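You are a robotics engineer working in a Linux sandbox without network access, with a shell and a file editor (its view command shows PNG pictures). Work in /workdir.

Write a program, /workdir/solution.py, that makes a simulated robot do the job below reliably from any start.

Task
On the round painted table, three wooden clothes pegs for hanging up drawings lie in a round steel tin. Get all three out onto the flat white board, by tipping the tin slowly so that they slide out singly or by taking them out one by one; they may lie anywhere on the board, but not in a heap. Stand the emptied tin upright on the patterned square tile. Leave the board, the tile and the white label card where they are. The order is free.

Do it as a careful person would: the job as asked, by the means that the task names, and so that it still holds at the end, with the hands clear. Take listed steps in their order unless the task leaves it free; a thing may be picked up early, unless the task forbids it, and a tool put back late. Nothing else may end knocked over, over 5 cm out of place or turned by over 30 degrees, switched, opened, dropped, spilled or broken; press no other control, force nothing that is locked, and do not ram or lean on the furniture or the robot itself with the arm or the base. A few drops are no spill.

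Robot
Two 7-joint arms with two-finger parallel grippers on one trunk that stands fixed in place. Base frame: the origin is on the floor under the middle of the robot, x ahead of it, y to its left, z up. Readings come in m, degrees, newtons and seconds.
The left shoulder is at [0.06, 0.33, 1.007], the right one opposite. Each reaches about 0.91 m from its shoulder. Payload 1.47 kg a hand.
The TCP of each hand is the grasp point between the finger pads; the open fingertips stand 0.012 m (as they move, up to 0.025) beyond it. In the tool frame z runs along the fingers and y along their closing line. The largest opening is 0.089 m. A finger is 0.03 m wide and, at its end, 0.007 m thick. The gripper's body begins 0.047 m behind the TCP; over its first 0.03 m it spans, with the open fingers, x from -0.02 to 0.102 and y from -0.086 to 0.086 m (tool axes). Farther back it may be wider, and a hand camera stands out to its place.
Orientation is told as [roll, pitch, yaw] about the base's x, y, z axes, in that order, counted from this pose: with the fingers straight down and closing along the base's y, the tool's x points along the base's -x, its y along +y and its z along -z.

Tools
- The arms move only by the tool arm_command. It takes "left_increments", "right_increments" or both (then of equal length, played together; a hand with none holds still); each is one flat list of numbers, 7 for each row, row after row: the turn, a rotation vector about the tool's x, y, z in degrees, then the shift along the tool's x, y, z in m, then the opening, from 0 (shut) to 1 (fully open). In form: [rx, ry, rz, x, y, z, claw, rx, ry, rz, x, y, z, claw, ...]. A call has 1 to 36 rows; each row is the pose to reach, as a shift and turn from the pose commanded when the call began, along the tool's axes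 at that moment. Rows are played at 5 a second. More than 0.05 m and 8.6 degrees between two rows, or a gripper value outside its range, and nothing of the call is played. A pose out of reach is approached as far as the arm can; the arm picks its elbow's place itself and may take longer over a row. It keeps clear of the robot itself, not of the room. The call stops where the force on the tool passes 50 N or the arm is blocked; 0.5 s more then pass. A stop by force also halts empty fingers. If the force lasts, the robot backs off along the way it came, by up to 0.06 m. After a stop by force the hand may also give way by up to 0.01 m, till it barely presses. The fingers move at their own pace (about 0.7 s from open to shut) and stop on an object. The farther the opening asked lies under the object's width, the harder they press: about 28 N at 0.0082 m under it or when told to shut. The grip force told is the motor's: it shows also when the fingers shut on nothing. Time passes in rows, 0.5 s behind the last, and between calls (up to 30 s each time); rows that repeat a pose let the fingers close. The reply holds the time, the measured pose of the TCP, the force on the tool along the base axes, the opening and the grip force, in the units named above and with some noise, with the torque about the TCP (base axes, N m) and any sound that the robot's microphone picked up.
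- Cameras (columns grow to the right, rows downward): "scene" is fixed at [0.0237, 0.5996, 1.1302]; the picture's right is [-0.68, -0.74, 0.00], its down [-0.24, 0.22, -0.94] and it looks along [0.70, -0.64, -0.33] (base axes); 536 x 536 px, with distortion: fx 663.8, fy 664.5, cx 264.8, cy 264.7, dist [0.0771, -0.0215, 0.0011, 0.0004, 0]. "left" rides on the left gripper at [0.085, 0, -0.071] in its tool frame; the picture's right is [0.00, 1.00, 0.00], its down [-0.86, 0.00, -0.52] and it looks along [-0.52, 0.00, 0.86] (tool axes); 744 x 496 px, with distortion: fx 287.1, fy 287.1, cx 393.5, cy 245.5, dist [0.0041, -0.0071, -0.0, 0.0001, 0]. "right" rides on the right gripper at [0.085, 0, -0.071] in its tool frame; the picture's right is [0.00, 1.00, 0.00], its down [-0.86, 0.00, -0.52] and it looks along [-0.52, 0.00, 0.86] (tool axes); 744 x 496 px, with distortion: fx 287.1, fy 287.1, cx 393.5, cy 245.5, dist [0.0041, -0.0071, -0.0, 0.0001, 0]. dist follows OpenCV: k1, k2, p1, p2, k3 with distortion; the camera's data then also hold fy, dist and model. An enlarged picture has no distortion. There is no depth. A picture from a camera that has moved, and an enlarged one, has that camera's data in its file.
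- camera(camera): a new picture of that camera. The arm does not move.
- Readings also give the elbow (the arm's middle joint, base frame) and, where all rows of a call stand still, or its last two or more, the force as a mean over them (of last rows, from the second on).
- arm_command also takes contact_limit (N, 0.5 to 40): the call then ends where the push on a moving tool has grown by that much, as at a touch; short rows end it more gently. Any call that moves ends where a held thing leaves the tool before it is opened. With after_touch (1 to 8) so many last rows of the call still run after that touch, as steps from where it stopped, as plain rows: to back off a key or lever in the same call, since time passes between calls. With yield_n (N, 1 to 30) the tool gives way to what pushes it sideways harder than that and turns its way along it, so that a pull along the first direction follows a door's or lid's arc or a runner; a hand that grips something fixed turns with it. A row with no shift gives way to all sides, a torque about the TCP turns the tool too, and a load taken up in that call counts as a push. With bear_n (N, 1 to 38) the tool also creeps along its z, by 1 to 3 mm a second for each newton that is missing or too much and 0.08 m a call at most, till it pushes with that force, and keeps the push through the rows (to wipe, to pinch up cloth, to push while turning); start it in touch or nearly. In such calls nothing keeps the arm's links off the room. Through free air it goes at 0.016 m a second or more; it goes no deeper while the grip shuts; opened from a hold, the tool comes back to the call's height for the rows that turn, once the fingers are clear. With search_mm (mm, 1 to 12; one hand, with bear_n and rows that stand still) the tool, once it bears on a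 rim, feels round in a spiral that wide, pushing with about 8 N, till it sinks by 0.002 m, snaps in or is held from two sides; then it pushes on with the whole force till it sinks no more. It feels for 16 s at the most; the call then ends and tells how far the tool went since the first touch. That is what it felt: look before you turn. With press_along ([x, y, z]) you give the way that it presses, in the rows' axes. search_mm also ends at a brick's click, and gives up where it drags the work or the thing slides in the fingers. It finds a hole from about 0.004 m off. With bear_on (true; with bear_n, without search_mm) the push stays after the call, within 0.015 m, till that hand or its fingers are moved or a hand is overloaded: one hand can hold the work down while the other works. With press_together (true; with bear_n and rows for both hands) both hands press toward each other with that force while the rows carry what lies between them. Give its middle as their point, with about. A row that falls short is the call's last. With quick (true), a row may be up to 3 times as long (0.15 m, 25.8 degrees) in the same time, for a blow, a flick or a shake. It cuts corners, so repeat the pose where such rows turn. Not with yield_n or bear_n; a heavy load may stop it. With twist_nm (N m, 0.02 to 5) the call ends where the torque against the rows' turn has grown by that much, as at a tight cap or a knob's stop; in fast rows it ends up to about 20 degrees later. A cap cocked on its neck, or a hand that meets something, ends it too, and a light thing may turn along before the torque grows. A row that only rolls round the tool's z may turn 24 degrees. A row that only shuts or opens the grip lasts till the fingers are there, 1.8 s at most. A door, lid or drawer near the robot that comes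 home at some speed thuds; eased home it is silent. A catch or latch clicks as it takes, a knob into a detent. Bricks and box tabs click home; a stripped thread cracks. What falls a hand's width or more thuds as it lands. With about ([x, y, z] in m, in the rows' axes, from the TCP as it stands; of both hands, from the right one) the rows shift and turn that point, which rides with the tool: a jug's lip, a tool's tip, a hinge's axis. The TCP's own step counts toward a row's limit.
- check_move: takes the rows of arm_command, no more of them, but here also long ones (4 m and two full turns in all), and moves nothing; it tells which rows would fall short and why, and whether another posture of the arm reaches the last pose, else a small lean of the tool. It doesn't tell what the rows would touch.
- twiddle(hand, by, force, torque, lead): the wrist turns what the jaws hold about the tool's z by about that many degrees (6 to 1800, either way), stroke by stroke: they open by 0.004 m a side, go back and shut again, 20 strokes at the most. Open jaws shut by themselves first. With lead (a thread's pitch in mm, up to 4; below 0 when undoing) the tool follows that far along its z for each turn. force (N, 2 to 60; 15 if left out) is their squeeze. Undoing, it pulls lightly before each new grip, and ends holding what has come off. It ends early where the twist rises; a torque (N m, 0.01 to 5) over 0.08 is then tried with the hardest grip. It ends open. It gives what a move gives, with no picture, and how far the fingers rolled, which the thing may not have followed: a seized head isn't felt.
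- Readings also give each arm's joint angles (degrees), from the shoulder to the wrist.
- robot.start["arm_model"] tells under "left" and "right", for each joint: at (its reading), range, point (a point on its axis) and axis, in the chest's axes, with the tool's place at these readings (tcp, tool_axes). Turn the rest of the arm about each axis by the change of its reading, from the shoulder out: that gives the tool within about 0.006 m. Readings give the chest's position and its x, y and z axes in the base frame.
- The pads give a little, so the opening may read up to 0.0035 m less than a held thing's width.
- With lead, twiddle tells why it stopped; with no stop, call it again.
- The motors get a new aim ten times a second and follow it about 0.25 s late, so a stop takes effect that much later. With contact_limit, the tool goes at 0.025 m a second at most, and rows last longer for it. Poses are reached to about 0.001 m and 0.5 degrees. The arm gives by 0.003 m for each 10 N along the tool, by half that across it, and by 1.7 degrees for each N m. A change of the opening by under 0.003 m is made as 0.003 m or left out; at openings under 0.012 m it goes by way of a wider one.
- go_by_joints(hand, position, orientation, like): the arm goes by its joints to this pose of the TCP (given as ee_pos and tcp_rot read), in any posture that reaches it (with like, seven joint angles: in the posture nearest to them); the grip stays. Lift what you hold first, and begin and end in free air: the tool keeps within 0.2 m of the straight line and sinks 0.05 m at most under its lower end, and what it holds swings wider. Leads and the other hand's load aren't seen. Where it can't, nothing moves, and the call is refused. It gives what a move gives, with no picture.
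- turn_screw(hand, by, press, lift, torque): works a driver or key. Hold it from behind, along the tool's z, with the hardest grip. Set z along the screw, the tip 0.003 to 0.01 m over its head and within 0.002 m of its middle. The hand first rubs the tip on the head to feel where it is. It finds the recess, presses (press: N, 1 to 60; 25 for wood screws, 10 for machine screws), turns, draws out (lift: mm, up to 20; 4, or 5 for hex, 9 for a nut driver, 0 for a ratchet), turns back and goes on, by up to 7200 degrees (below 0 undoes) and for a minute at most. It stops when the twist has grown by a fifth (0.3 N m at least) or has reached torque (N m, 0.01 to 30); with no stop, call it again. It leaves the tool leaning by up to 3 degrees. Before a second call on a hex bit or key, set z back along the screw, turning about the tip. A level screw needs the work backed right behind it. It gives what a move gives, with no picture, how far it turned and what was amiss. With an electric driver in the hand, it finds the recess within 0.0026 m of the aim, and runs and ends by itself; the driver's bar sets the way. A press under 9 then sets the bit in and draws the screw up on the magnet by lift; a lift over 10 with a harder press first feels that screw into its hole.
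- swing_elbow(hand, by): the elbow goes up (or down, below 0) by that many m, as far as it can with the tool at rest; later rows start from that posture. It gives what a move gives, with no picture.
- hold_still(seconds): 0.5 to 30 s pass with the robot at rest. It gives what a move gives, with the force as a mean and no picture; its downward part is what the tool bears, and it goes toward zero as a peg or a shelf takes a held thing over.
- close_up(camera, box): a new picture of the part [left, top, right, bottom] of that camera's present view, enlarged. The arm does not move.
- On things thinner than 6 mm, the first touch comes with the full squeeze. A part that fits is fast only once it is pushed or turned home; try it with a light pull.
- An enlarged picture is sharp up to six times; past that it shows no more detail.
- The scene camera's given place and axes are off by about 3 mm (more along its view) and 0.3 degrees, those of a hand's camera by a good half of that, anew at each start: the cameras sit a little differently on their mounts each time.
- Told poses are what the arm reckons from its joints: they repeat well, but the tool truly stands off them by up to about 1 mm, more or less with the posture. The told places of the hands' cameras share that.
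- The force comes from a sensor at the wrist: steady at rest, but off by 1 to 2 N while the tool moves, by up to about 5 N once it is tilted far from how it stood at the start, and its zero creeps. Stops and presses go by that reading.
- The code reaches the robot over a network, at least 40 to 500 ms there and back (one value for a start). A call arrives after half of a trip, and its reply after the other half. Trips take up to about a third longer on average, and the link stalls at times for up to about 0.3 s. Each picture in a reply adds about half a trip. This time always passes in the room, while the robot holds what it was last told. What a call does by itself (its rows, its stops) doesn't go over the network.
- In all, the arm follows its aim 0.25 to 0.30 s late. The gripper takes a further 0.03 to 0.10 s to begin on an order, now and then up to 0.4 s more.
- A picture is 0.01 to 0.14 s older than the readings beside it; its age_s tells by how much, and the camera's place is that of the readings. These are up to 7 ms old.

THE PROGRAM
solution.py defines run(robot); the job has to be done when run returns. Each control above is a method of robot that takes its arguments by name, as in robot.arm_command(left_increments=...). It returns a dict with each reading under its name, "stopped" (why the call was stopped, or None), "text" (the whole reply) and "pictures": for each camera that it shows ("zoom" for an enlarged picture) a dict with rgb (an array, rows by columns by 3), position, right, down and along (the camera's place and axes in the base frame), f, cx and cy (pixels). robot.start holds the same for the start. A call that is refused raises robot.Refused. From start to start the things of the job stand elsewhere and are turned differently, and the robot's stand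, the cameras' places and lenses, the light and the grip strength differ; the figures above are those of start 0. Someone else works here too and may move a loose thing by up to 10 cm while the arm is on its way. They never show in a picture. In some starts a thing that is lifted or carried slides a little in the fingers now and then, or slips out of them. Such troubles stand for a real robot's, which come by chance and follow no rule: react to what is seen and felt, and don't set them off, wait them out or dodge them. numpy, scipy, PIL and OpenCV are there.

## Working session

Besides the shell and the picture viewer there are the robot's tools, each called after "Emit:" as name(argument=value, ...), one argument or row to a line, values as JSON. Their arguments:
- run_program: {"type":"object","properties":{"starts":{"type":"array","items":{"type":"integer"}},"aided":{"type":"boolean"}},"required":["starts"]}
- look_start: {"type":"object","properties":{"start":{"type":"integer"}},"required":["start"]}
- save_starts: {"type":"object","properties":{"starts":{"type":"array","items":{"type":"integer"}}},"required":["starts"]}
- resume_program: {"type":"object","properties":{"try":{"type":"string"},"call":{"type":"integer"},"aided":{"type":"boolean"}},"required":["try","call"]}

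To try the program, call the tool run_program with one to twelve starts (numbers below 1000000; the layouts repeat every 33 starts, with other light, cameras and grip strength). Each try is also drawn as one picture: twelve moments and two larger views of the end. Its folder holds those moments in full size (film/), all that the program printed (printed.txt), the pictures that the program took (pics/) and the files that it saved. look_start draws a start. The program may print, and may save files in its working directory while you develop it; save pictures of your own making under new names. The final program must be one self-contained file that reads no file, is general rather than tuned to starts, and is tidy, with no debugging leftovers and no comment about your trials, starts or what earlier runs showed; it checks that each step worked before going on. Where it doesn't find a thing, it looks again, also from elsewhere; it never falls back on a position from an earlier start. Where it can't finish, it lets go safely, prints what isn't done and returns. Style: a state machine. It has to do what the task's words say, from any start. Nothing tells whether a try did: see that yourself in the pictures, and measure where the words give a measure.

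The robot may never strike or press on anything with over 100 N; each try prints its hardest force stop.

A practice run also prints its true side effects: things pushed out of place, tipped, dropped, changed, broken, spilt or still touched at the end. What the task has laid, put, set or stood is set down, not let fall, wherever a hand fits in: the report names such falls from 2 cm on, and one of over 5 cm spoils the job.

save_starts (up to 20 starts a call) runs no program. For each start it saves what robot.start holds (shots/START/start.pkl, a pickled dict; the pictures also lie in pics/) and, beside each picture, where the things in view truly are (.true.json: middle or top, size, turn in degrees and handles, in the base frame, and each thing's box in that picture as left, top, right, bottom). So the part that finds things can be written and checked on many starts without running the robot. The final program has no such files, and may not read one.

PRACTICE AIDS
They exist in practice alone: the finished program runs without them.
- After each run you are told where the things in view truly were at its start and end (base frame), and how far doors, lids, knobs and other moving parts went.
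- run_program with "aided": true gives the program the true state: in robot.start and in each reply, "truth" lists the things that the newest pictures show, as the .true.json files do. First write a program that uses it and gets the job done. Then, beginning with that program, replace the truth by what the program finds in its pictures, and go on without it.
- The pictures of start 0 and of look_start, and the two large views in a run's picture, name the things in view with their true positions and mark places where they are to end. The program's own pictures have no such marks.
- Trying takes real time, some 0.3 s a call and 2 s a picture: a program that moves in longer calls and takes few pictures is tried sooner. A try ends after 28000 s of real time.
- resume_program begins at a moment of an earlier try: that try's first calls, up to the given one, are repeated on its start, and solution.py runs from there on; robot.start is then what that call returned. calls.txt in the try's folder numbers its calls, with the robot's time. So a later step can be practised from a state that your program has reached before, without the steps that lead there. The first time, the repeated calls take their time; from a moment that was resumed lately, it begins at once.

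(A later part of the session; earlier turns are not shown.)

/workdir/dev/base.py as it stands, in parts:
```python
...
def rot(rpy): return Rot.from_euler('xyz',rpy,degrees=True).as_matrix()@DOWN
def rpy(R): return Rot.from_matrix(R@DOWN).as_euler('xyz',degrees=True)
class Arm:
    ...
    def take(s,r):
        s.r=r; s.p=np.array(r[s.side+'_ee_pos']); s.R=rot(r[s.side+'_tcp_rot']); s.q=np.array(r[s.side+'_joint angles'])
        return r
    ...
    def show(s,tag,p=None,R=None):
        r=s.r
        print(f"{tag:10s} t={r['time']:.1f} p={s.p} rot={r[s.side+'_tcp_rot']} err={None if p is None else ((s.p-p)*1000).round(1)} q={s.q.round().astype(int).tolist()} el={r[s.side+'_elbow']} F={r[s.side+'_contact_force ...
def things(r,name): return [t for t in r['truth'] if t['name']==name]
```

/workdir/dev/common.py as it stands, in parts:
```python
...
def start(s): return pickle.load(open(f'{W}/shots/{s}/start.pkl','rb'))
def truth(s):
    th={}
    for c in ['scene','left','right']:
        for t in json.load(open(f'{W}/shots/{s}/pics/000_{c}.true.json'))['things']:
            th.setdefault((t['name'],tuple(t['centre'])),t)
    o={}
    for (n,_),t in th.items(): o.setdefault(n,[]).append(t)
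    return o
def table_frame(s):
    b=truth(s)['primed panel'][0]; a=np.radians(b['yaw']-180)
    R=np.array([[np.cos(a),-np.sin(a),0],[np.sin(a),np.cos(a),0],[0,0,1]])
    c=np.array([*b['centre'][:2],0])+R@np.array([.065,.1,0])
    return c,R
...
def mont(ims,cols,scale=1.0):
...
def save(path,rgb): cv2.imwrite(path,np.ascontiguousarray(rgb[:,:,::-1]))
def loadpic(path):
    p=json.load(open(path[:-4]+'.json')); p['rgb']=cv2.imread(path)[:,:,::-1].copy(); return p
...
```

View /tmp/a.png

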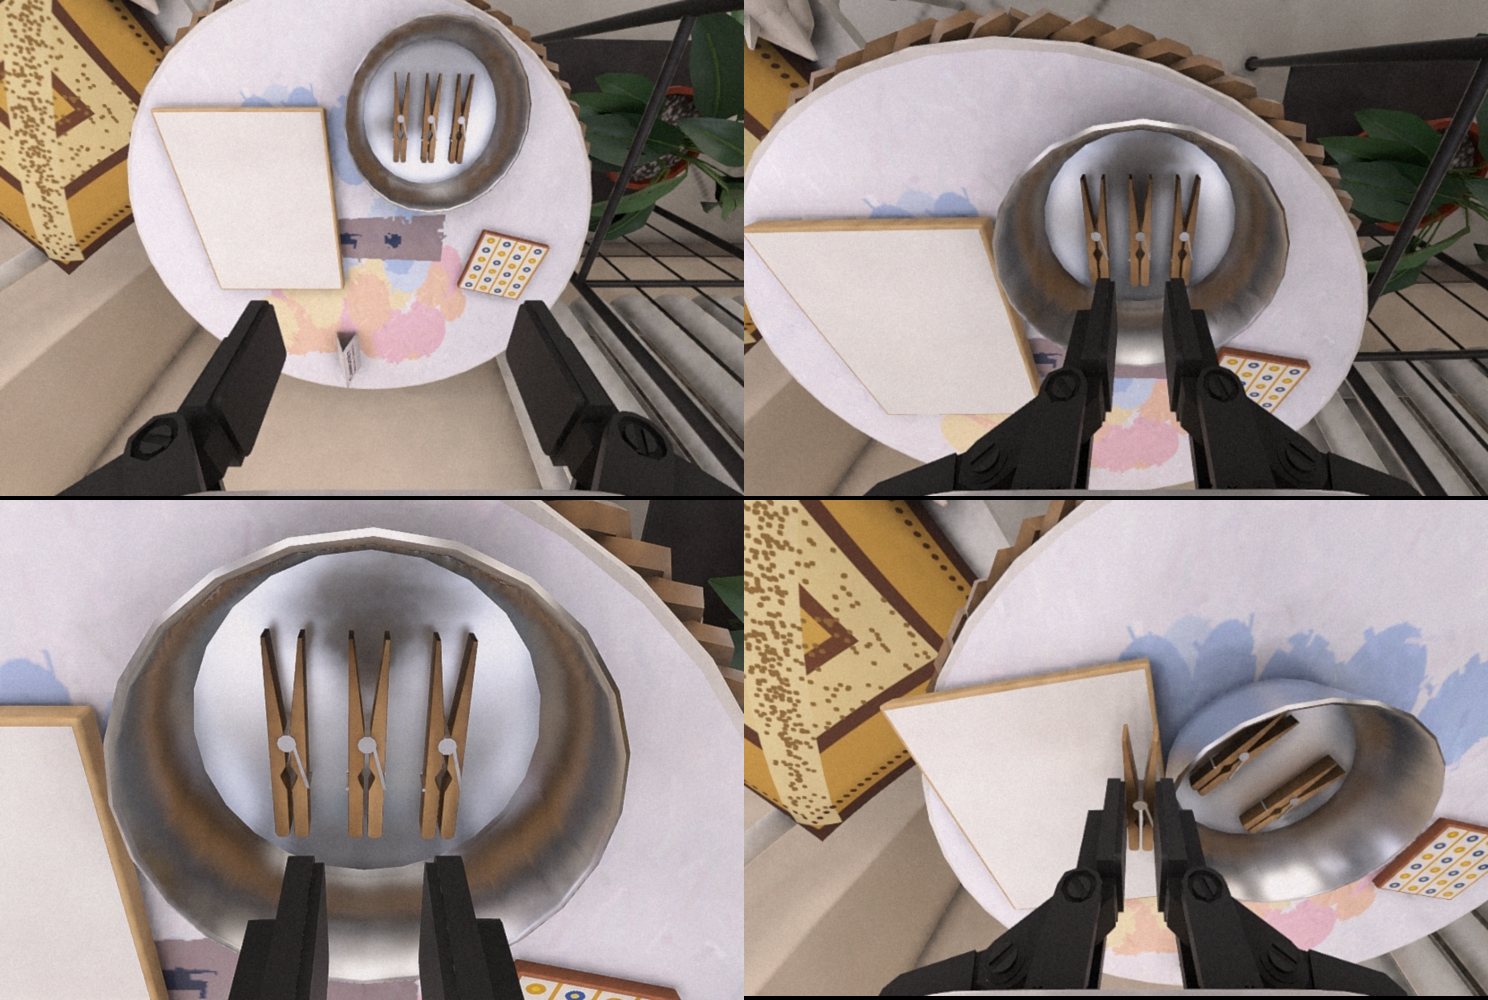

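```bash
cd /workdir/dev; cat > kin.py <<'E'
class Kin:
    def __init__(s,start,side):
        m=start['arm_model'][side]
        C=np.array(start['chest axes'],float).T; o=np.array(start['chest position'],float)
        s.at=np.radians(m['at']); s.range=np.array(m['range'],float)
        s.axis=np.array(m['axis'])@C.T; s.axis/=np.linalg.norm(s.axis,axis=1)[:,None]
        s.point=np.array(m['point'])@C.T+o
        s.tcp=C@m['tcp']+o; s.R=Rot.from_matrix(C@np.array(m['tool_axes']).T).as_matrix()
        s.shoulder=s.point[0]
    def fk(s,q):
        turns=Rot.from_rotvec(s.axis*(np.radians(q)-s.at)[:,None]).as_matrix()
        R=np.eye(3);t=np.zeros(3);P=[];A=[]
        for T,p,a in zip(turns,s.point,s.axis):
            P.append(R@p+t);A.append(R@a)
            t=t+R@(p-T@p);R=R@T
        return R@s.tcp+t,R@s.R,np.array(P),np.array(A)
    def ik(s,p,R,q0,j3=0.0,iters=60):
        q=np.array(q0,float); q[2]=j3; free=[0,1,3,4,5,6]
        for _ in range(iters):
            pt,Rt,P,A=s.fk(q)
            e=np.r_[p-pt,0.3*Rot.from_matrix(R@Rt.T).as_rotvec()]
            if np.linalg.norm(e)<2e-4: return q,0.0
            J=np.c_[np.cross(A,pt-P),0.3*A].T[:,free]
            dq=np.degrees(J.T@np.linalg.solve(J@J.T+1e-4*np.eye(6),e))
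            q[free]+=dq*min(1,20/np.abs(dq).max())
        return q,np.linalg.norm(e)
E
python3 - <<'E'
from common import *
exec(open('base.py').read()); exec(open('kin.py').read())
np.set_printoptions(suppress=True,precision=3,linewidth=160)
st=start(0)
for side in ('left','right'):
    K=Kin(st,side)
    p,R,P,A=K.fk(np.zeros(7)); print(side,p,rpy(R));print(np.c_[P,A])
K=Kin(st,'left')
print(K.fk([175, -86, -90, 67, -86, 91, -118])[0])
for p,y in [((.58,.127,.737),180),((.58,.127,.737),0),((.63,-.03,.745),180),((.5,.1,1.05),180),((.4,.2,1.1),180),((.4,.2,1.1),90)]:
    q,e=K.ik(np.array(p),rot([0,0,y]),[20,20,0,90,0,70,0]); print(p,y,q.round(),e,K.fk(q)[2][3])
E
```

```text
left [-0.041  0.33   1.889] [-179.996   -0.003   -0.027]
[[ 0.06   0.33   1.007  0.     0.    -1.   ]
 [ 0.06   0.33   1.007  0.     1.     0.   ]
 [ 0.06   0.33   1.3    0.     0.    -1.   ]
 [ 0.113  0.33   1.3    0.     1.     0.   ]
 [ 0.035  0.33   1.642 -0.     0.    -1.   ]
 [ 0.035  0.33   1.642  0.001  1.     0.   ]
 [-0.041  0.33   1.739  0.     0.    -1.   ]]
right [-0.041 -0.33   1.889] [-179.999   -0.001   -0.021]
[[ 0.06  -0.33   1.007  0.     0.     1.   ]
 [ 0.06  -0.33   1.007  0.     1.     0.   ]
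 [ 0.06  -0.33   1.3   -0.    -0.     1.   ]
 [ 0.112 -0.33   1.3    0.     1.     0.   ]
 [ 0.035 -0.33   1.642 -0.    -0.     1.   ]
 [ 0.035 -0.33   1.642  0.001  1.     0.   ]
 [-0.041 -0.33   1.739 -0.    -0.     1.   ]]
[ 0.62  -0.033  0.796]
(0.58, 0.127, 0.737) 180 [ 21.  36.   0. 107.  -0.  37.  21.] 0.0 [0.261 0.252 1.212]
(0.58, 0.127, 0.737) 0 [  21.   36.    0.  107.   -0.   37. -159.] 0.0 [0.261 0.252 1.212]
(0.63, -0.03, 0.745) 180 [32. 57.  0. 69. -0. 55. 32.] 0.0 [0.291 0.184 1.125]
(0.5, 0.1, 1.05) 180 [28.  3.  0. 99. -0. 77. 28.] 0.0 [0.122 0.298 1.296]
(0.4, 0.2, 1.1) 180 [ 21. -22.   0. 117.  -0.  85.  21.] 0.0 [0.004 0.351 1.299]
(0.4, 0.2, 1.1) 90 [ 21. -22.   0. 117.  -0.  85. -69.] 0.0 [0.004 0.351 1.299]
```

```bash
cd /workdir/dev; cat > room.py <<'E'
# offline only: clearance of the arm to the iron rack, in the table's frame
import numpy as np
def seg_pts(a,b,n): return np.linspace(a,b,n)
RACK=[(seg_pts([-.256,.359,.6],[-.256,.359,1.04],45),.018),
      (seg_pts([-.256,.359,1.0],[.2,.359,1.0],46),.012),
      (seg_pts([-.256,.359,.95],[.2,.359,.95],46),.012),
      (seg_pts([-.256,.359,1.0],[-.256,.8,1.0],46),.012),
      (seg_pts([.19,.359,.6],[.19,.359,1.04],45),.018),
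      (seg_pts([-.155,.51,.96],[-.155,.51,1.18],20),.048),
      (seg_pts([0,.59,.96],[0,.59,1.30],20),.10)]
def arm_spheres(K,q):
    p,R,P,A=K.fk(q)
    fore=P[3]+(P[4]-P[3])-A[4]*((P[4]-P[3])@A[4])
    S=[(seg_pts(P[0],P[2],8),.06),(seg_pts(P[2],P[3],2),.06),(seg_pts(P[3],fore,3),.06),(seg_pts(fore,P[4],10),.06),
       (seg_pts(P[4],P[6],4),.06),(seg_pts(P[6],p-.07*R[:,2],4),.05),
       (seg_pts(p-.06*R[:,2]-.07*R[:,1],p-.06*R[:,2]+.07*R[:,1],5),.025),
       (seg_pts(p-.05*R[:,1],p+.05*R[:,1],5),.018),
       (np.array([p+R@[.085,0,-.071]]),.03)]
    return S
def clearance(K,q,c,Rt):
    best=(9,None)
    for i,(pts,r) in enumerate(arm_spheres(K,q)):
        x=(pts-c)@Rt
        for o,ro in RACK:
            d=np.linalg.norm(x[:,None]-o[None],axis=2).min()-r-ro
            if d<best[0]: best=(round(float(d),3),i)
    return best
E
python3 - <<'E'
from common import *
from room import *
exec(open('base.py').read()); exec(open('kin.py').read())
np.set_printoptions(suppress=True,precision=2,linewidth=160)
def pose(h,pitch=0,roll=0): return Rot.from_euler('z',h,degrees=True).as_matrix()@np.diag([1.,-1,-1])@Rot.from_euler('XY',[roll,pitch],degrees=True).as_matrix()
for s in range(33):
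    st=start(s); c,Rt=table_frame(s); side='right' if s==12 else 'left'; sg=1 if side=='left' else -1
    K=Kin(st,side); q0=np.array(st[side+'_joint angles'])
    p0,R0,_,_=K.fk(q0)
    q1,e=K.ik(np.array([*p0[:2],1.11]),R0,q0,j3=q0[2])
    if e>1e-3:
        print('  lift ik fails',e); q1=q0
    d=c[:2]-K.shoulder[:2]; D=np.linalg.norm(d); az=np.degrees(np.arctan2(d[1],d[0])); r=max(.5,D-.135)
    g=np.degrees(np.arctan2(D-r,.5)); R=pose(az,16+g)
    cam=np.array([*(K.shoulder[:2]+d/D*r),1.205]); p=cam-R@[.085,0,-.071]
    q2,e=K.ik(p,R,[-sg*az,0,0,100,0,50,0])
    path=np.linspace(q1,q2,21); T=np.array([K.fk(q)[0] for q in path])
    u=(T[-1]-T[0])/np.linalg.norm(T[-1]-T[0]); dev=np.linalg.norm(np.cross(T-T[0],u),axis=1).max()
    print(s,clearance(K,q0,c,Rt),min(clearance(K,q,c,Rt) for q in path),'zmin %.2f dev %.2f'%(T[:,2].min(),dev),q1.round().astype(int),q2.round().astype(int),e)
E
```

```text
  lift ik fails 0.019955566348022022
0 (0.009, 6) (0.009, 6) zmin 0.99 dev 0.04 [  76  -32  -60  126  -29   73 -152] [ 22  -8   0 116   0  41   0] 0.0
1 (0.018, 7) (0.052, 7) zmin 1.10 dev 0.02 [  65  -32  -40  114  -20   91 -150] [ 27 -12   0 120   0  41   0] 0.0
2 (0.039, 7) (0.067, 7) zmin 1.10 dev 0.05 [  75  -36  -49  111  -27   94 -150] [ 22  -8   0 116   0  41   0] 0.0
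3 (0.038, 7) (0.07, 7) zmin 1.10 dev 0.01 [  61  -29  -43  112  -20   90 -158] [ 25 -25   0 132   0  43   0] 0.0
4 (-0.016, 7) (0.037, 6) zmin 0.96 dev 0.14 [ -91   36  110   97  -34   97 -160] [ 23 -16   0 124   0  41   0] 0.0
5 (0.052, 6) (0.077, 7) zmin 1.10 dev 0.05 [  98  -38  -53  109  -29   95 -131] [ 33 -16   0 124   0  41   0] 0.0
  lift ik fails 0.011452152305009114
6 (0.039, 7) (0.039, 7) zmin 1.04 dev 0.06 [  78  -43  -54  122  -34   87 -145] [ 22  -8   0 116   0  41   0] 0.0
7 (0.01, 7) (0.047, 7) zmin 1.10 dev 0.01 [  53  -29  -38  114  -17   90 -161] [ 23 -17   0 124   0  41   0] 0.0
8 (0.038, 6) (0.086, 7) zmin 1.10 dev 0.05 [  93  -34  -55  107  -28   94 -138] [ 27 -12   0 120   0  41   0] 0.0
9 (0.083, 6) (0.122, 7) zmin 1.10 dev 0.03 [  68  -52  -27  128  -21  100 -133] [ 25 -26   0 132   0  43   0] 0.0
10 (-0.007, 6) (0.041, 7) zmin 1.10 dev 0.01 [  31  -21  -19  113   -7   87 -167] [ 27 -12   0 120   0  41   0] 0.0
11 (-0.018, 7) (0.064, 6) zmin 1.10 dev 0.10 [ 112  -39  -81   85  -39   99 -154] [ 29 -21   0 128   0  42   0] 0.0
12 (0.376, 6) (0.341, 7) zmin 1.11 dev 0.02 [-85 -25  47 109  18  89 140] [-16 -22   0 121   0  62   0] 0.0
  lift ik fails 0.003235481640640209
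13 (0.026, 6) (0.026, 6) zmin 1.00 dev 0.03 [  76  -27  -62  121  -25   73 -156] [ 23 -16   0 124   0  41   0] 0.0
  lift ik fails 0.024181854313346022
14 (0.022, 6) (0.022, 6) zmin 0.99 dev 0.06 [ 104  -32  -75  118  -33   74 -139] [ 31  -8   0 116   0  41   0] 0.0
  lift ik fails 0.009283545251467653
15 (0.017, 7) (0.017, 7) zmin 1.04 dev 0.04 [  80  -41  -55  121  -33   86 -145] [ 29 -21   0 128   0  42   0] 0.0
16 (0.01, 6) (0.095, 7) zmin 1.10 dev 0.13 [ 137  -34  -96   77  -34   98 -145] [ 31  -8   0 116   0  41   0] 0.0
17 (0.036, 6) (0.1, 7) zmin 1.10 dev 0.01 [  41  -14  -23  107   -6   86 -162] [ 29 -21   0 128   0  42   0] 0.0
18 (0.055, 6) (0.099, 7) zmin 1.10 dev 0.02 [  60  -40  -23  124  -15   93 -139] [ 29 -21   0 128   0  42   0] 0.0
19 (0.04, 6) (0.083, 7) zmin 1.10 dev 0.01 [  40  -15  -14  108   -4   86 -154] [ 31  -8   0 116   0  41   0] 0.0
20 (0.09, 6) (0.118, 7) zmin 1.10 dev 0.01 [  53  -28  -27  116  -12   89 -152] [ 23 -17   0 124   0  41   0] 0.0
21 (0.046, 6) (0.073, 7) zmin 1.10 dev 0.02 [  62  -35  -38  117  -21   92 -151] [ 23 -17   0 124   0  41   0] 0.0
22 (0.052, 6) (0.099, 7) zmin 1.10 dev 0.01 [  34   -7  -18  101   -2   86 -164] [ 27 -12   0 120   0  41   0] 0.0
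  lift ik fails 0.04047674697564418
23 (0.042, 6) (0.042, 6) zmin 0.98 dev 0.04 [  84  -34  -63  126  -32   73 -145] [ 23 -16   0 124   0  41   0] 0.0
24 (0.089, 6) (0.118, 7) zmin 1.10 dev 0.01 [  53  -28  -27  116  -12   89 -152] [ 23 -16   0 124   0  41   0] 0.0
25 (0.162, 0) (0.162, 0) zmin 1.11 dev 0.01 [-60 -17  34 107   9  87 152] [-18 -21   0 120   0  64   0] 0.0
26 (0.017, 7) (0.052, 7) zmin 1.10 dev 0.01 [  63  -32  -40  114  -20   91 -153] [ 29 -21   0 128   0  42   0] 0.0
27 (0.091, 6) (0.124, 7) zmin 1.10 dev 0.03 [  64  -48  -25  127  -19   97 -136] [ 27 -12   0 120   0  41   0] 0.0
28 (0.119, 6) (0.153, 7) zmin 1.10 dev 0.03 [  65  -48  -26  127  -19   98 -135] [ 23 -17   0 124   0  41   0] 0.0
29 (0.009, 7) (0.047, 7) zmin 1.10 dev 0.02 [  63  -28  -43  111  -19   90 -157] [ 25  -4   0 111   0  41   0] 0.0
30 (0.025, 7) (0.05, 7) zmin 1.10 dev 0.03 [-41 -26  30 114  13  88 166] [ 22  -8   0 116   0  41   0] 0.0
31 (0.062, 6) (0.086, 7) zmin 1.10 dev 0.03 [  62  -33  -40  115  -21   92 -153] [ 22  -8   0 116   0  41   0] 0.0
  lift ik fails 0.030738756414126052
32 (0.033, 6) (0.033, 6) zmin 0.97 dev 0.03 [  91  -27  -69  123  -27   69 -146] [ 27 -12   0 120   0  41   0] 0.0
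```

```bash
cd /workdir; cat > dev/exp2.py <<'E'
def pose(h,pitch=0,roll=0): return Rot.from_euler('z',h,degrees=True).as_matrix()@np.diag([1.,-1,-1])@Rot.from_euler('XY',[roll,pitch],degrees=True).as_matrix()
def unit(a): return np.array([np.cos(np.radians(a)),np.sin(np.radians(a))])
def ang(d): return np.degrees(np.arctan2(d[1],d[0]))
def run(robot):
    st=robot.start
    L=Arm(robot,'left'); Rr=Arm(robot,'right'); K=Kin(st,'left')
    def joints(q,tag):
        p,R,_,_=K.fk(q)
        try:
            r=L.take(robot.go_by_joints(hand='left',position=p.tolist(),orientation=rpy(R).tolist(),like=list(map(float,q))))
        except robot.Refused as e:
            print('REFUSED',e); raise
        print('   want',np.round(q).astype(int).tolist()); L.show(tag,p,R)
    def nominal(p,R):
        az=ang(p[:2]-K.shoulder[:2])
        q,e=K.ik(np.array(p),R,[-az,20,0,100,0,50,0]); return q
    def go(*a,**k):
        r=L.go(*a,**k); q=nominal(L.p,L.R); print('      elbow off',((np.array(r['left_elbow'])-K.fk(q)[2][3])*1000).round())
        return r
    tin=np.array(things(st,'ultrasonic bath')[0]['centre']); tile=np.array(things(st,'painted tile')[0]['centre']); board=np.array(things(st,'primed panel')[0]['centre'])
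    pegs=sorted(things(st,'clothes peg'),key=lambda t:t['centre'][1])
    c=board[:2]+[.065,.1]
    Rr.go([0.30,-0.30,1.1],tag='park')
    L.go([*L.p[:2],1.11],tag='up')
    d=c-K.shoulder[:2]; D=np.linalg.norm(d); az=ang(d)
    joints([-az-L.q[2],0,L.q[2],90,0,90,L.q[6]],'home')
    r=max(.5,D-.135); g=np.degrees(np.arctan2(D-r,.5)); RS=pose(az,16+g)
    cam=np.array([*(K.shoulder[:2]+d/D*r),1.205]); PS=cam-RS@[.085,0,-.071]
    joints(nominal(PS,RS),'survey')
    robot.camera(camera='left'); robot.close_up(camera='left',box=[230,0,560,300])
    for k,pg in enumerate(pegs):
        c=np.array(pg['centre']); yaw=(pg['yaw']-az+90)%180-90+az; R=pose(yaw,10*(k==2))
        tip=lambda xy,z:np.array([*xy,z])-0.025*R[:,2]
        go(tip(c[:2]-0.01*unit(yaw),0.79),R,claw=0.21,tag='above')
        r=robot.camera(camera='left'); print(things(r,'ultrasonic bath'))
        go(tip(c[:2],0.728),R,tag='near',contact_limit=5)
        r=go(tip(c[:2],0.705),R,tag='down',contact_limit=2,step=0.001)
        go(L.p+[0,0,0.001],tag='back')
        r=go(L.p,claw=0.06,tag='shut')
        h=L.p[2]-tip(c[:2],0.709)[2]
        go(tip(c[:2],0.77),R,tag='lift')
        robot.camera(camera='left')
        t=board[:2]+[-0.045,0.045-0.033*(2-k)]; R=pose(0,10*(k==2))
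        go(tip(t,0.77),R,tag='carry')
        robot.camera(camera='left')
        go(tip(t,0.725+h),R,tag='low')
        go(tip(t,0.713+h),R,tag='set',contact_limit=2,step=0.001)
        go(L.p,claw=0.25,tag='open')
        go(tip(t,0.78),R,tag='up')
    go(PS,RS,claw=1,tag='survey')
    robot.camera(camera='left'); robot.close_up(camera='left',box=[230,0,560,300])
    az=ang(tile[:2]-K.shoulder[:2]); h=az-20
    R=pose(h,30,6)
    tip=lambda xy,z:np.array([*(xy-0.067*unit(h+90)),z])-0.025*R[:,2]
    go(tip(tin[:2],0.81),R,claw=0.3,tag='tin above')
    robot.camera(camera='left')
    go(tip(tin[:2],0.73),R,tag='tin down',contact_limit=4)
    go(L.p,claw=0,tag='tin shut')
    r=robot.camera(camera='left'); print(things(r,'ultrasonic bath'))
    print(robot.hold_still(seconds=1)['left_mean force'])
    go(tip(tin[:2],0.755),R,tag='tin lift',step=0.01)
    r=robot.hold_still(seconds=1);print(r['left_mean force'],r['left_torque'])
    r=robot.camera(camera='left'); print(things(r,'ultrasonic bath'))
    go(tip(tile[:2],0.755),R,tag='tin carry',step=0.015)
    r=robot.camera(camera='left'); print(things(r,'ultrasonic bath'))
    go(tip(tile[:2],0.732),R,tag='tin set',step=0.001,contact_limit=2)
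    r=robot.camera(camera='left'); print(things(r,'ultrasonic bath'))
    go(L.p,claw=0.3,tag='tin open')
    go(tip(tile[:2],0.82)-0.02*R[:,2],R,tag='away')
    r=robot.camera(camera='left'); print(things(r,'ultrasonic bath'))
    go(PS,RS,claw=1,tag='survey')
    robot.camera(camera='left'); robot.close_up(camera='left',box=[230,0,560,300])
E
sed -i "s/ rot={r\[s.side+'_tcp_rot'\]}//; s/ el={r\[s.side+'_elbow'\]}//; s/ pics={list(r.get('pictures',{}))}//" dev/base.py
cat dev/base.py dev/kin.py dev/exp2.py > solution.py
```

```text
(no output)
```

Emit:
run_program(
  starts=[0],
  aided=true,
)

```text
start 0: the program ran to its end; ended at 104 s after 70 calls; force stops 0; side effects: none; picture: runs/004_start0/film.png
truly, at the start (base frame, m): clothes peg middle [0.58, 0.127, 0.714], turned -1.0 degrees; primed panel middle [0.67, -0.04, 0.711], turned 180.0 degrees; clothes peg middle [0.58, 0.101, 0.714], turned -1.0 degrees; clothes peg middle [0.581, 0.153, 0.714], turned -1.0 degrees; ultrasonic bath middle [0.58, 0.127, 0.73], turned -1.0 degrees; painted tile middle [0.74, 0.222, 0.709], turned 165.0 degrees; decorated bottle middle [0.58, 0.57, 1.087], turned -140.0 degrees
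truly, at the end (base frame, m): clothes peg middle [0.624, -0.029, 0.722], turned 0.0 degrees; primed panel middle [0.67, -0.04, 0.711], turned 180.0 degrees; clothes peg middle [0.624, -0.061, 0.722], turned 0.0 degrees; clothes peg middle [0.624, 0.006, 0.722], turned 0.0 degrees; ultrasonic bath middle [0.73, 0.222, 0.738], turned 7.0 degrees
tin above  t=81.3 p=[0.5367 0.0725 0.8314] err=[ 1.2 -0.  -0.1] q=[37, 16, -14, 135, -40, 0, 35] F=[0.3, 0.0, 0.1] w=0.0269 g=0.1 stop=None
      elbow off [-11. -18.   0.]
tin down   t=85.1 p=[0.5358 0.0726 0.7516] err=[0.3 0.1 0.1] q=[53, 33, -31, 133, -40, -16, 42] F=[-0.7, 0.1, -0.3] w=0.0269 g=0.0 stop=None
      elbow off [-15. -24.  -5.]
tin shut   t=86.1 p=[0.5357 0.0724 0.752 ] err=[-0.1 -0.2  0.4] q=[54, 33, -32, 133, -40, -16, 41] F=[-0.2, 0.0, 1.5] w=0.0077 g=27.6 stop=None
      elbow off [-40. -72.  -6.]
[{'name': 'ultrasonic bath', 'centre': [0.571, 0.128, 0.73], 'size': [0.14, 0.136, 0.05], 'yaw': 6.0, 'tilt': 0, 'foot_top_z': [0.705, 0.755]}]
[-0.08, -0.57, 2.16]
tin lift   t=89.1 p=[0.5343 0.0729 0.7757] err=[-1.2  0.4 -0.8] q=[51, 27, -29, 134, -41, -12, 41] F=[-0.3, -0.1, -2.5] w=0.0072 g=27.8 stop=None
      elbow off [-33. -58.  -1.]
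[-0.29, -0.06, -2.45] [-0.11, 0.02, 0.0]
[{'name': 'ultrasonic bath', 'centre': [0.568, 0.128, 0.751], 'size': [0.14, 0.136, 0.05], 'yaw': 7.0, 'tilt': 3, 'foot_top_z': [0.722, 0.78]}]
tin carry  t=93.9 p=[0.6964 0.1664 0.7767] err=[ 0.9 -1.1  0.2] q=[-4, 40, 15, 108, -40, 4, 14] F=[-0.3, 0.0, -2.6] w=0.0072 g=28.1 stop=None
      elbow off [15. 66. -6.]
[{'name': 'ultrasonic bath', 'centre': [0.73, 0.221, 0.752], 'size': [0.14, 0.136, 0.05], 'yaw': 7.0, 'tilt': 2, 'foot_top_z': [0.724, 0.781]}]
tin set    t=97.8 p=[0.6959 0.1671 0.7637] err=[ 0.4 -0.4 10.2] q=[-2, 42, 12, 107, -41, 2, 15] F=[-0.1, -0.1, -1.5] w=0.0072 g=28.1 stop=stopped in row 16 (left hand): the force on the tool changed by as much as was asked; the commanded pose now lies on the row's line, as far along as the tool got
      elbow off [15. 64. -5.]
[{'name': 'ultrasonic bath', 'centre': [0.73, 0.222, 0.74], 'size': [0.14, 0.136, 0.05], 'yaw': 7.0, 'tilt': 2, 'foot_top_z': [0.712, 0.768]}]
tin open   t=99.0 p=[0.696  0.1672 0.764 ] err=[0.1 0.1 0.3] q=[-2, 42, 12, 107, -41, 2, 15] F=[-0.2, 0.0, 0.1] w=0.0269 g=0.0 stop=None
      elbow off [15. 65. -5.]
away       t=100.5 p=[0.686  0.1711 0.8588] err=[0.2 0.3 0. ] q=[-14, 30, 27, 112, -33, 12, 7] F=[-0.4, 0.0, -0.4] w=0.0269 g=0.2 stop=None
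      elbow off [16. 66. -8.]
[{'name': 'ultrasonic bath', 'centre': [0.73, 0.222, 0.738], 'size': [0.14, 0.136, 0.05], 'yaw': 7.0, 'tilt': 0, 'foot_top_z': [0.713, 0.763]}]
survey     t=103.3 p=[0.5754 0.1237 1.1   ] err=[-0.7  0.1 -0.3] q=[-28, -12, 47, 116, 14, 42, -10] F=[0.1, 0.3, -0.2] w=0.0888 g=0.0 stop=None
      elbow off [-15. -40.  -3.]
```

```bash
cd /workdir/runs/004_start0; grep -v "^\[{" printed.txt | sed -e ':a;N;$!ba;s/\n      elbow off/ EO/g' | sed 's/stop=None//; s/stop=stopped in row/STOP/; s/(left hand): the force on the tool changed.*got//' | cut -c1-200 | head -48; ls pics | grep png | tr '\n' ' '
```

```text
park       t=2.8 p=[ 0.3001 -0.3003  1.1   ] err=[ 0.1 -0.3  0. ] q=[32, -48, -14, 132, -11, 95, -158] F=[0.2, 0.3, 0.6] w=0.0888 g=0.1 
up         t=4.4 p=[0.4611 0.3009 1.11  ] err=[-0.5  0.   0. ] q=[76, -30, -53, 107, -23, 91, -154] F=[0.1, -0.1, 0.0] w=0.0888 g=0.0 
   want [75, 0, -53, 90, 0, 90, -154]
home       t=5.9 p=[0.4976 0.1546 1.1309] err=[ 0.4 -0.3  0.2] q=[73, 0, -51, 90, 0, 90, -155] F=[-0.3, 0.3, 0.1] w=0.0888 g=0.1 
   want [22, -8, 0, 116, 0, 41, 0]
survey     t=9.6 p=[0.5761 0.1234 1.1006] err=[-0.  -0.2  0.3] q=[22, -8, 0, 115, 0, 41, 0] F=[-0.4, 0.1, 0.0] w=0.0888 g=0.0 
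above      t=12.9 p=[0.5699 0.0997 0.8139] err=[-0.1 -1.5 -1.1] q=[23, 28, 1, 106, 0, 46, 24] F=[-0.6, 0.0, -0.4] w=0.0187 g=0.1  EO [1. 2. 0.]
near       t=16.1 p=[0.5805 0.1011 0.7535] err=[0.5 0.1 0.5] q=[23, 36, 1, 105, -1, 40, 23] F=[0.1, 0.0, -0.3] w=0.0187 g=0.1  EO [ 0.  1. -0.]
down       t=20.7 p=[0.5799 0.101  0.7363] err=[-0.1  0.   6.3] q=[23, 38, 1, 105, -1, 38, 24] F=[-0.1, -0.2, 0.5] w=0.0187 g=0.2 STOP 20  EO [1. 1. 1.]
back       t=21.4 p=[0.5799 0.1011 0.7374] err=[0.  0.1 0.1] q=[23, 38, 1, 105, -1, 38, 24] F=[0.0, -0.2, 0.2] w=0.0187 g=0.0  EO [ 0.  2. -0.]
shut       t=22.4 p=[0.5802 0.1014 0.7374] err=[0.3 0.3 0. ] q=[23, 38, 1, 104, -1, 38, 23] F=[0.0, 0.0, 0.1] w=0.0125 g=17.6  EO [1. 3. 0.]
lift       t=23.6 p=[0.5794 0.1011 0.7947] err=[-0.6  0.1 -0.3] q=[23, 31, 1, 104, -1, 45, 23] F=[0.2, -0.2, -0.3] w=0.0125 g=17.5  EO [1. 2. 1.]
carry      t=25.7 p=[ 0.6247 -0.0616  0.796 ] err=[-0.3 -0.6  1. ] q=[34, 55, 2, 62, -2, 62, 35] F=[0.1, 0.0, 0.4] w=0.0125 g=17.9  EO [ 2.  3. -0.]
low        t=26.7 p=[ 0.6251 -0.061   0.753 ] err=[ 0.1  0.  -0.4] q=[34, 59, 2, 63, -2, 58, 36] F=[0.1, 0.0, 0.1] w=0.0125 g=17.4  EO [2. 3. 0.]
set        t=29.2 p=[ 0.6252 -0.0609  0.747 ] err=[0.2 0.1 5.6] q=[34, 60, 2, 61, -2, 59, 36] F=[-0.1, 0.3, 0.5] w=0.0125 g=18.0 STOP 9  EO [2. 2. 0.]
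open       t=30.1 p=[ 0.6252 -0.0609  0.7469] err=[ 0.   0.  -0.1] q=[34, 60, 2, 61, -2, 59, 36] F=[0.0, 0.1, -0.1] w=0.0223 g=0.1  EO [2. 2. 0.]
up         t=31.3 p=[ 0.6242 -0.0611  0.8046] err=[-0.8 -0.1 -0.4] q=[34, 55, 2, 62, -2, 64, 36] F=[0.1, -0.4, -0.3] w=0.0223 g=0.1  EO [1. 3. 1.]
above      t=34.3 p=[0.5709 0.1271 0.8154] err=[ 0.9 -0.1  0.4] q=[21, 26, 1, 109, 0, 45, 21] F=[0.2, 0.0, -0.1] w=0.0185 g=0.1  EO [1. 2. 0.]
near       t=38.2 p=[0.5796 0.127  0.7528] err=[-0.4  0.  -0.2] q=[21, 34, 1, 108, -1, 38, 21] F=[-0.1, -0.1, 0.2] w=0.0185 g=0.0  EO [ 1.  2. -0.]
down       t=42.7 p=[0.5799 0.127  0.7363] err=[-0.1  0.   6.3] q=[21, 36, 0, 107, -1, 37, 21] F=[-0.2, 0.2, 0.9] w=0.0185 g=0.2 STOP 19  EO [1. 1. 1.]
back       t=43.4 p=[0.5799 0.1271 0.7372] err=[ 0.   0.1 -0.1] q=[21, 36, 0, 107, -1, 37, 21] F=[0.2, 0.1, 0.0] w=0.0185 g=0.0  EO [ 1.  1. -0.]
shut       t=44.9 p=[0.5799 0.1271 0.7371] err=[ 0.   0.  -0.1] q=[21, 36, 0, 107, -1, 37, 21] F=[0.2, 0.1, 0.0] w=0.0125 g=18.0  EO [ 0.  2. -0.]
lift       t=46.1 p=[0.5796 0.1276 0.7949] err=[-0.4  0.6 -0.1] q=[20, 30, 1, 107, 0, 44, 20] F=[0.0, 0.4, -0.2] w=0.0125 g=18.3  EO [0. 2. 0.]
carry      t=48.2 p=[ 0.6254 -0.0282  0.7949] err=[ 0.4 -0.2 -0.1] q=[31, 50, 2, 71, -2, 59, 33] F=[-0.2, -0.4, -0.1] w=0.0125 g=17.7  EO [2. 3. 0.]
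low        t=49.3 p=[ 0.6251 -0.0279  0.7539] err=[0.1 0.1 0.8] q=[31, 54, 2, 71, -2, 55, 33] F=[0.2, -0.4, 0.5] w=0.0125 g=18.0  EO [ 2.  4. -0.]
set        t=51.6 p=[ 0.6256 -0.0285  0.7472] err=[ 0.6 -0.5  6.1] q=[31, 55, 2, 71, -2, 54, 33] F=[-0.1, 0.2, 0.4] w=0.0125 g=18.4 STOP 9  EO [ 3.  3. -0.]
open       t=52.5 p=[ 0.6256 -0.0286  0.7471] err=[ 0.  -0.1 -0.1] q=[31, 55, 2, 71, -2, 54, 33] F=[0.0, 0.2, 0.2] w=0.0223 g=0.0  EO [3. 4. 0.]
up         t=53.9 p=[ 0.6245 -0.0277  0.8047] err=[-0.5  0.3 -0.3] q=[31, 50, 2, 70, -2, 60, 33] F=[0.0, -0.1, 0.2] w=0.0223 g=0.1  EO [2. 3. 0.]
above      t=56.0 p=[0.5674 0.153  0.8149] err=[ 0.7 -0.3  0.3] q=[22, 20, -2, 122, -5, 29, 23] F=[-0.1, -0.2, -0.1] w=0.0185 g=0.1  EO [-1. -3. -0.]
near       t=59.2 p=[0.5766 0.1542 0.7522] err=[-0.1  1.1 -0.4] q=[22, 29, -3, 120, -6, 21, 24] F=[0.2, -0.1, 0.0] w=0.0185 g=0.1  EO [-3. -6.  1.]
down       t=63.5 p=[0.5778 0.1535 0.7366] err=[1.1 0.4 7. ] q=[22, 32, -3, 120, -6, 20, 24] F=[0.0, 0.1, 0.2] w=0.0185 g=0.0 STOP 19  EO [-3. -8. -0.]
back       t=64.3 p=[0.5768 0.1538 0.7376] err=[-1.   0.3  0. ] q=[22, 31, -3, 120, -6, 20, 24] F=[0.3, 0.0, 0.2] w=0.0185 g=0.0  EO [-3. -8. -0.]
shut       t=65.8 p=[0.5769 0.1534 0.7376] err=[ 0.1 -0.4  0. ] q=[22, 31, -3, 120, -6, 20, 24] F=[-0.3, -0.1, 0.3] w=0.0125 g=17.6  EO [-2. -7. -0.]
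lift       t=67.0 p=[0.5766 0.1536 0.7938] err=[-0.1  0.5 -0.8] q=[22, 24, -2, 120, -5, 27, 23] F=[0.0, 0.1, -0.3] w=0.0125 g=18.1  EO [-2. -4. -0.]
carry      t=69.0 p=[0.6205 0.0043 0.7954] err=[-0.2 -0.7  0.8] q=[33, 40, -2, 92, -6, 40, 36] F=[0.1, 0.2, -0.1] w=0.0125 g=17.7  EO [-2. -3.  0.]
low        t=70.1 p=[0.6204 0.0045 0.7545] err=[-0.3 -0.5  0.9] q=[33, 44, -2, 92, -7, 35, 37] F=[0.0, -0.1, 0.1] w=0.0125 g=17.8  EO [-2. -4.  0.]
set        t=72.8 p=[0.6205 0.0055 0.7458] err=[-0.2  0.5  4.2] q=[33, 46, -2, 91, -7, 35, 37] F=[0.0, 0.0, 0.4] w=0.0125 g=18.1 STOP 11  EO [-2. -4.  0.]
open       t=73.8 p=[0.6205 0.0055 0.7457] err=[ 0.   0.  -0.1] q=[33, 46, -2, 91, -7, 35, 37] F=[-0.1, 0.1, 0.0] w=0.0223 g=0.1  EO [-2. -4.  0.]
up         t=74.9 p=[0.6201 0.0045 0.8046] err=[-0.6 -0.5 -0. ] q=[33, 39, -2, 92, -6, 41, 36] F=[0.2, 0.2, -0.3] w=0.0223 g=0.0  EO [-2. -3. -0.]
survey     t=78.1 p=[0.5759 0.1235 1.1008] err=[-0.2 -0.1  0.5] q=[24, -8, -2, 116, 0, 41, 0] F=[-0.2, 0.1, -0.4] w=0.0888 g=0.1  EO [ 0.  1. -0.]
tin above  t=81.3 p=[0.5367 0.0725 0.8314] err=[ 1.2 -0.  -0.1] q=[37, 16, -14, 135, -40, 0, 35] F=[0.3, 0.0, 0.1] w=0.0269 g=0.1  EO [-11. -18.   0.]
tin down   t=85.1 p=[0.5358 0.0726 0.7516] err=[0.3 0.1 0.1] q=[53, 33, -31, 133, -40, -16, 42] F=[-0.7, 0.1, -0.3] w=0.0269 g=0.0  EO [-15. -24.  -5.]
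tin shut   t=86.1 p=[0.5357 0.0724 0.752 ] err=[-0.1 -0.2  0.4] q=[54, 33, -32, 133, -40, -16, 41] F=[-0.2, 0.0, 1.5] w=0.0077 g=27.6  EO [-40. -72.  -6.]
[-0.08, -0.57, 2.16]
tin lift   t=89.1 p=[0.5343 0.0729 0.7757] err=[-1.2  0.4 -0.8] q=[51, 27, -29, 134, -41, -12, 41] F=[-0.3, -0.1, -2.5] w=0.0072 g=27.8  EO [-33. -58.  -1.]
[-0.29, -0.06, -2.45] [-0.11, 0.02, 0.0]
tin carry  t=93.9 p=[0.6964 0.1664 0.7767] err=[ 0.9 -1.1  0.2] q=[-4, 40, 15, 108, -40, 4, 14] F=[-0.3, 0.0, -2.6] w=0.0072 g=28.1  EO [15. 66. -6.]
tin set    t=97.8 p=[0.6959 0.1671 0.7637] err=[ 0.4 -0.4 10.2] q=[-2, 42, 12, 107, -41, 2, 15] F=[-0.1, -0.1, -1.5] w=0.0072 g=28.1 STOP 16  EO [15. 64. -5.]
000_left.png 000_right.png 000_scene.png 006_left.png 007_zoom.png 010_left.png 017_left.png 019_left.png 027_left.png 035_left.png 037_left.png 045_left.png 052_left.png 055_left.png 062_left.png 063_zoom.png 066_left.png 069_left.png 074_left.png 077_left.png 079_left.png 083_left.png 085_left.png 086_zoom.png 
```

View /workdir/runs/004_start0/film.png

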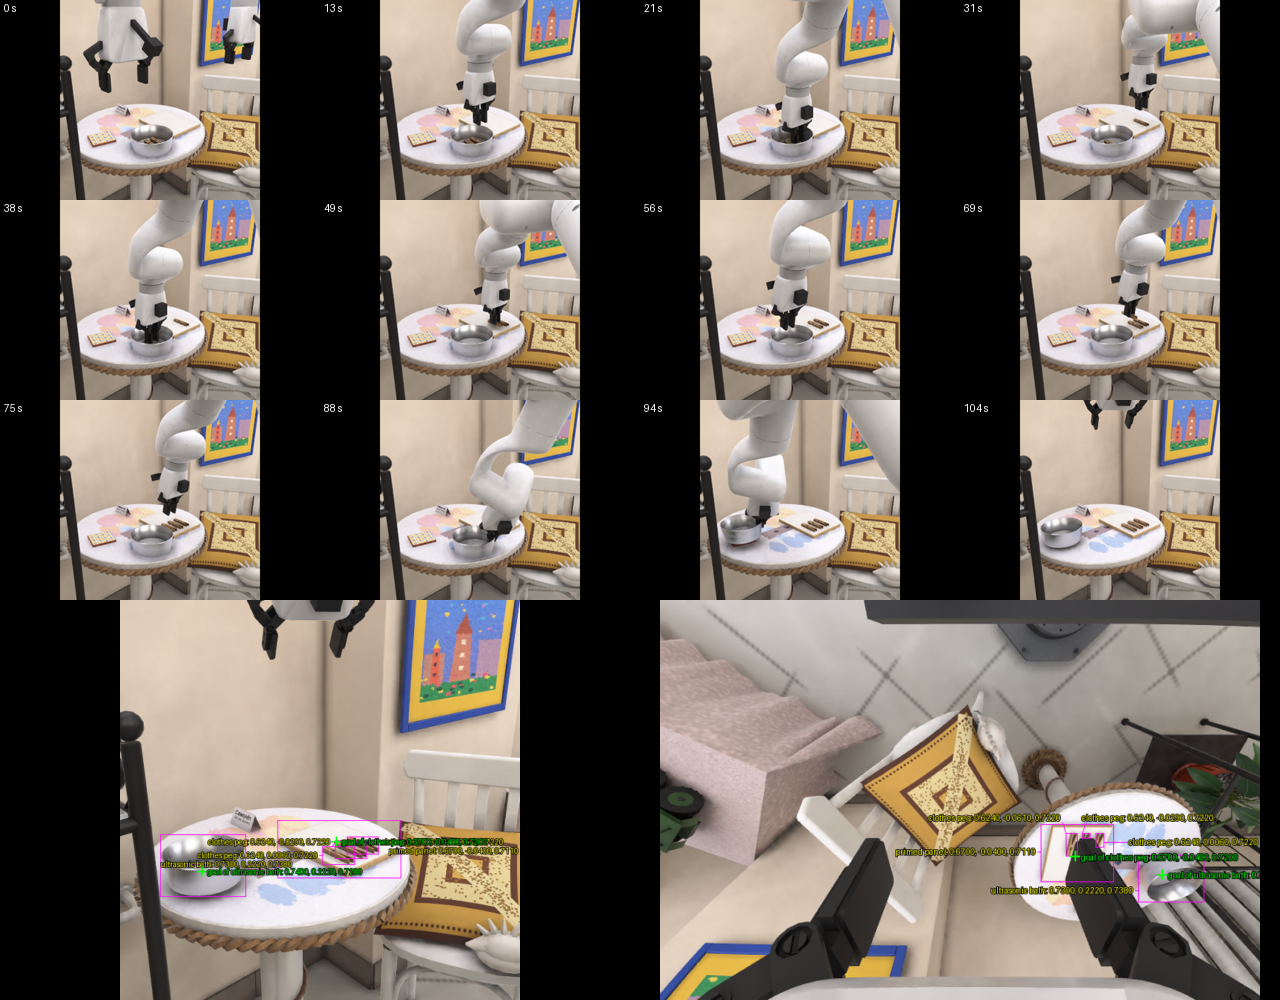

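```bash
cd /workdir/dev; python3 - <<'E'
from common import *
from room import *
exec(open('base.py').read()); exec(open('kin.py').read()); exec(open('exp2.py').read())
np.set_printoptions(suppress=True,precision=2,linewidth=160)
for s in [0,2,5,6,14,16,17,19,21,25,29]:
    st=start(s); c,Rt=table_frame(s); side='left'; K=Kin(st,side); t=truth(s)
    tin=np.array(t['ultrasonic bath'][0]['centre'][:2]);til=np.array(t['painted tile'][0]['centre'][:2])
    out=[]
    for name,dh,pitch,sd in [('A',-90,0,1),('A60L',60,0,-1),('L45/15',45,15,-1),('L45/30',45,30,-1),('L25/30',25,30,-1),('R25/30',-25,30,1)]:
        row=[]
        for xy,z in ((tin,.73),(til,.738)):
            az=ang(xy-K.shoulder[:2]); h=az+dh; R=pose(h,pitch,6*sd)
            p=np.array([*(xy-sd*.067*unit(h+90)),z+.012])-.013*R[:,2]
            q,e=K.ik(p,R,[-az,30,0,100,0,50,dh])
            row.append('%3d/%3d/%3d'%(clearance(K,q,c,Rt)[0]*1000,q[3],q[4]) if e<1e-3 else '    --     ')
        out.append(name+' '+' '.join(row))
    print(s,' | '.join(out))
d='../runs/004_start0/pics/'
save('/tmp/a.png',mont([loadpic(d+n+'.png')['rgb'] for n in ['006_left','063_zoom','010_left','037_left','074_left','083_left']],2))
E
```

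```text
0 A 158/129/  0  87/ 97/  0 | A60L 129/126/  8  61/ 92/  5 | L45/15 114/131/-26  57/101/-13 | L45/30 115/129/-92  52/105/-59 | L25/30  66/121/-115  12/105/-46 | R25/30 212/121/115 141/105/ 46
2 A  94/122/  0 144/ 71/  0 | A60L  64/118/  7 118/ 65/  4 | L45/15  55/124/-22 122/ 78/-10 | L45/30  52/123/-84 122/ 87/-44 | L25/30  -2/117/-98  95/ 88/-24 | R25/30 153/117/ 98 171/ 88/ 24
5 A  48/134/  0 117/ 87/  0 | A60L  28/131/  8  96/ 82/  4 | L45/15   2/136/-31 101/ 92/-11 | L45/30  12/133/-97  93/ 98/-53 | L25/30  42/142/ 22  68/ 99/-35 | R25/30  41/142/-22 139/ 99/ 35
6 A 126/123/  0 100/ 49/  0 | A60L  97/120/  7  68/ 33/  3 | L45/15  86/126/-23  86/ 59/ -8 | L45/30  83/124/-86  90/ 74/-37 | L25/30  31/118/-101  65/ 74/-17 | R25/30 184/118/101 127/ 73/ 17
14 A  81/118/  0  57/ 69/  0 | A60L  58/115/  6  36/ 63/  4 | L45/15  43/121/-20  37/ 76/ -9 | L45/30  40/121/-81  34/ 86/-43 | L25/30  -3/116/-91   4/ 86/-23 | R25/30 161/116/ 91  69/ 86/ 23
16 A  95/125/  0  88/ 83/  0 | A60L  70/121/  7  69/ 78/  4 | L45/15  54/127/-24  65/ 89/-11 | L45/30  54/125/-87  57/ 96/-51 | L25/30  13/119/-105  30/ 96/-32 | R25/30 171/119/105 109/ 96/ 32
17 A  95/136/  0  79/104/  0 | A60L  74/133/  8  50/ 99/  5 | L45/15  48/137/-32  44/107/-14 | L45/30  59/134/-98  37/110/-65 | L25/30  86/144/ 21  -7/110/-57 | R25/30  88/144/-21 125/110/ 57
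19 A 105/128/  0  78/ 68/  0 | A60L  80/124/  7  57/ 61/  4 | L45/15  63/130/-25  61/ 75/ -9 | L45/30  65/127/-90  57/ 85/-43 | L25/30  25/120/-111  33/ 86/-22 | R25/30 178/120/111  94/ 86/ 22
21 A 129/131/  0 116/ 51/  0 | A60L 104/128/  8  92/ 39/  3 | L45/15  86/133/-28 112/ 61/ -8 | L45/30  89/130/-94 125/ 75/-37 | L25/30 121/139/ 26 102/ 75/-17 | R25/30 123/139/-26 148/ 75/ 17
25 A 109/165/  0 142/127/  0 | A60L  96/161/ 15 115/123/  7 | L45/15  43/159/-77 100/129/-23 | L45/30  89/157/-123  99/127/-86 | L25/30  88/171/  8  47/121/-104 | R25/30 117/171/ -8 148/121/104
29 A  91/105/  0     --      | A60L  64/101/  5     --      | L45/15  58/109/-15     --      | L45/30  53/111/-68  96/ 55/-30 | L25/30   7/109/-64  71/ 54/-12 | R25/30 160/109/ 63 119/ 54/ 12
```

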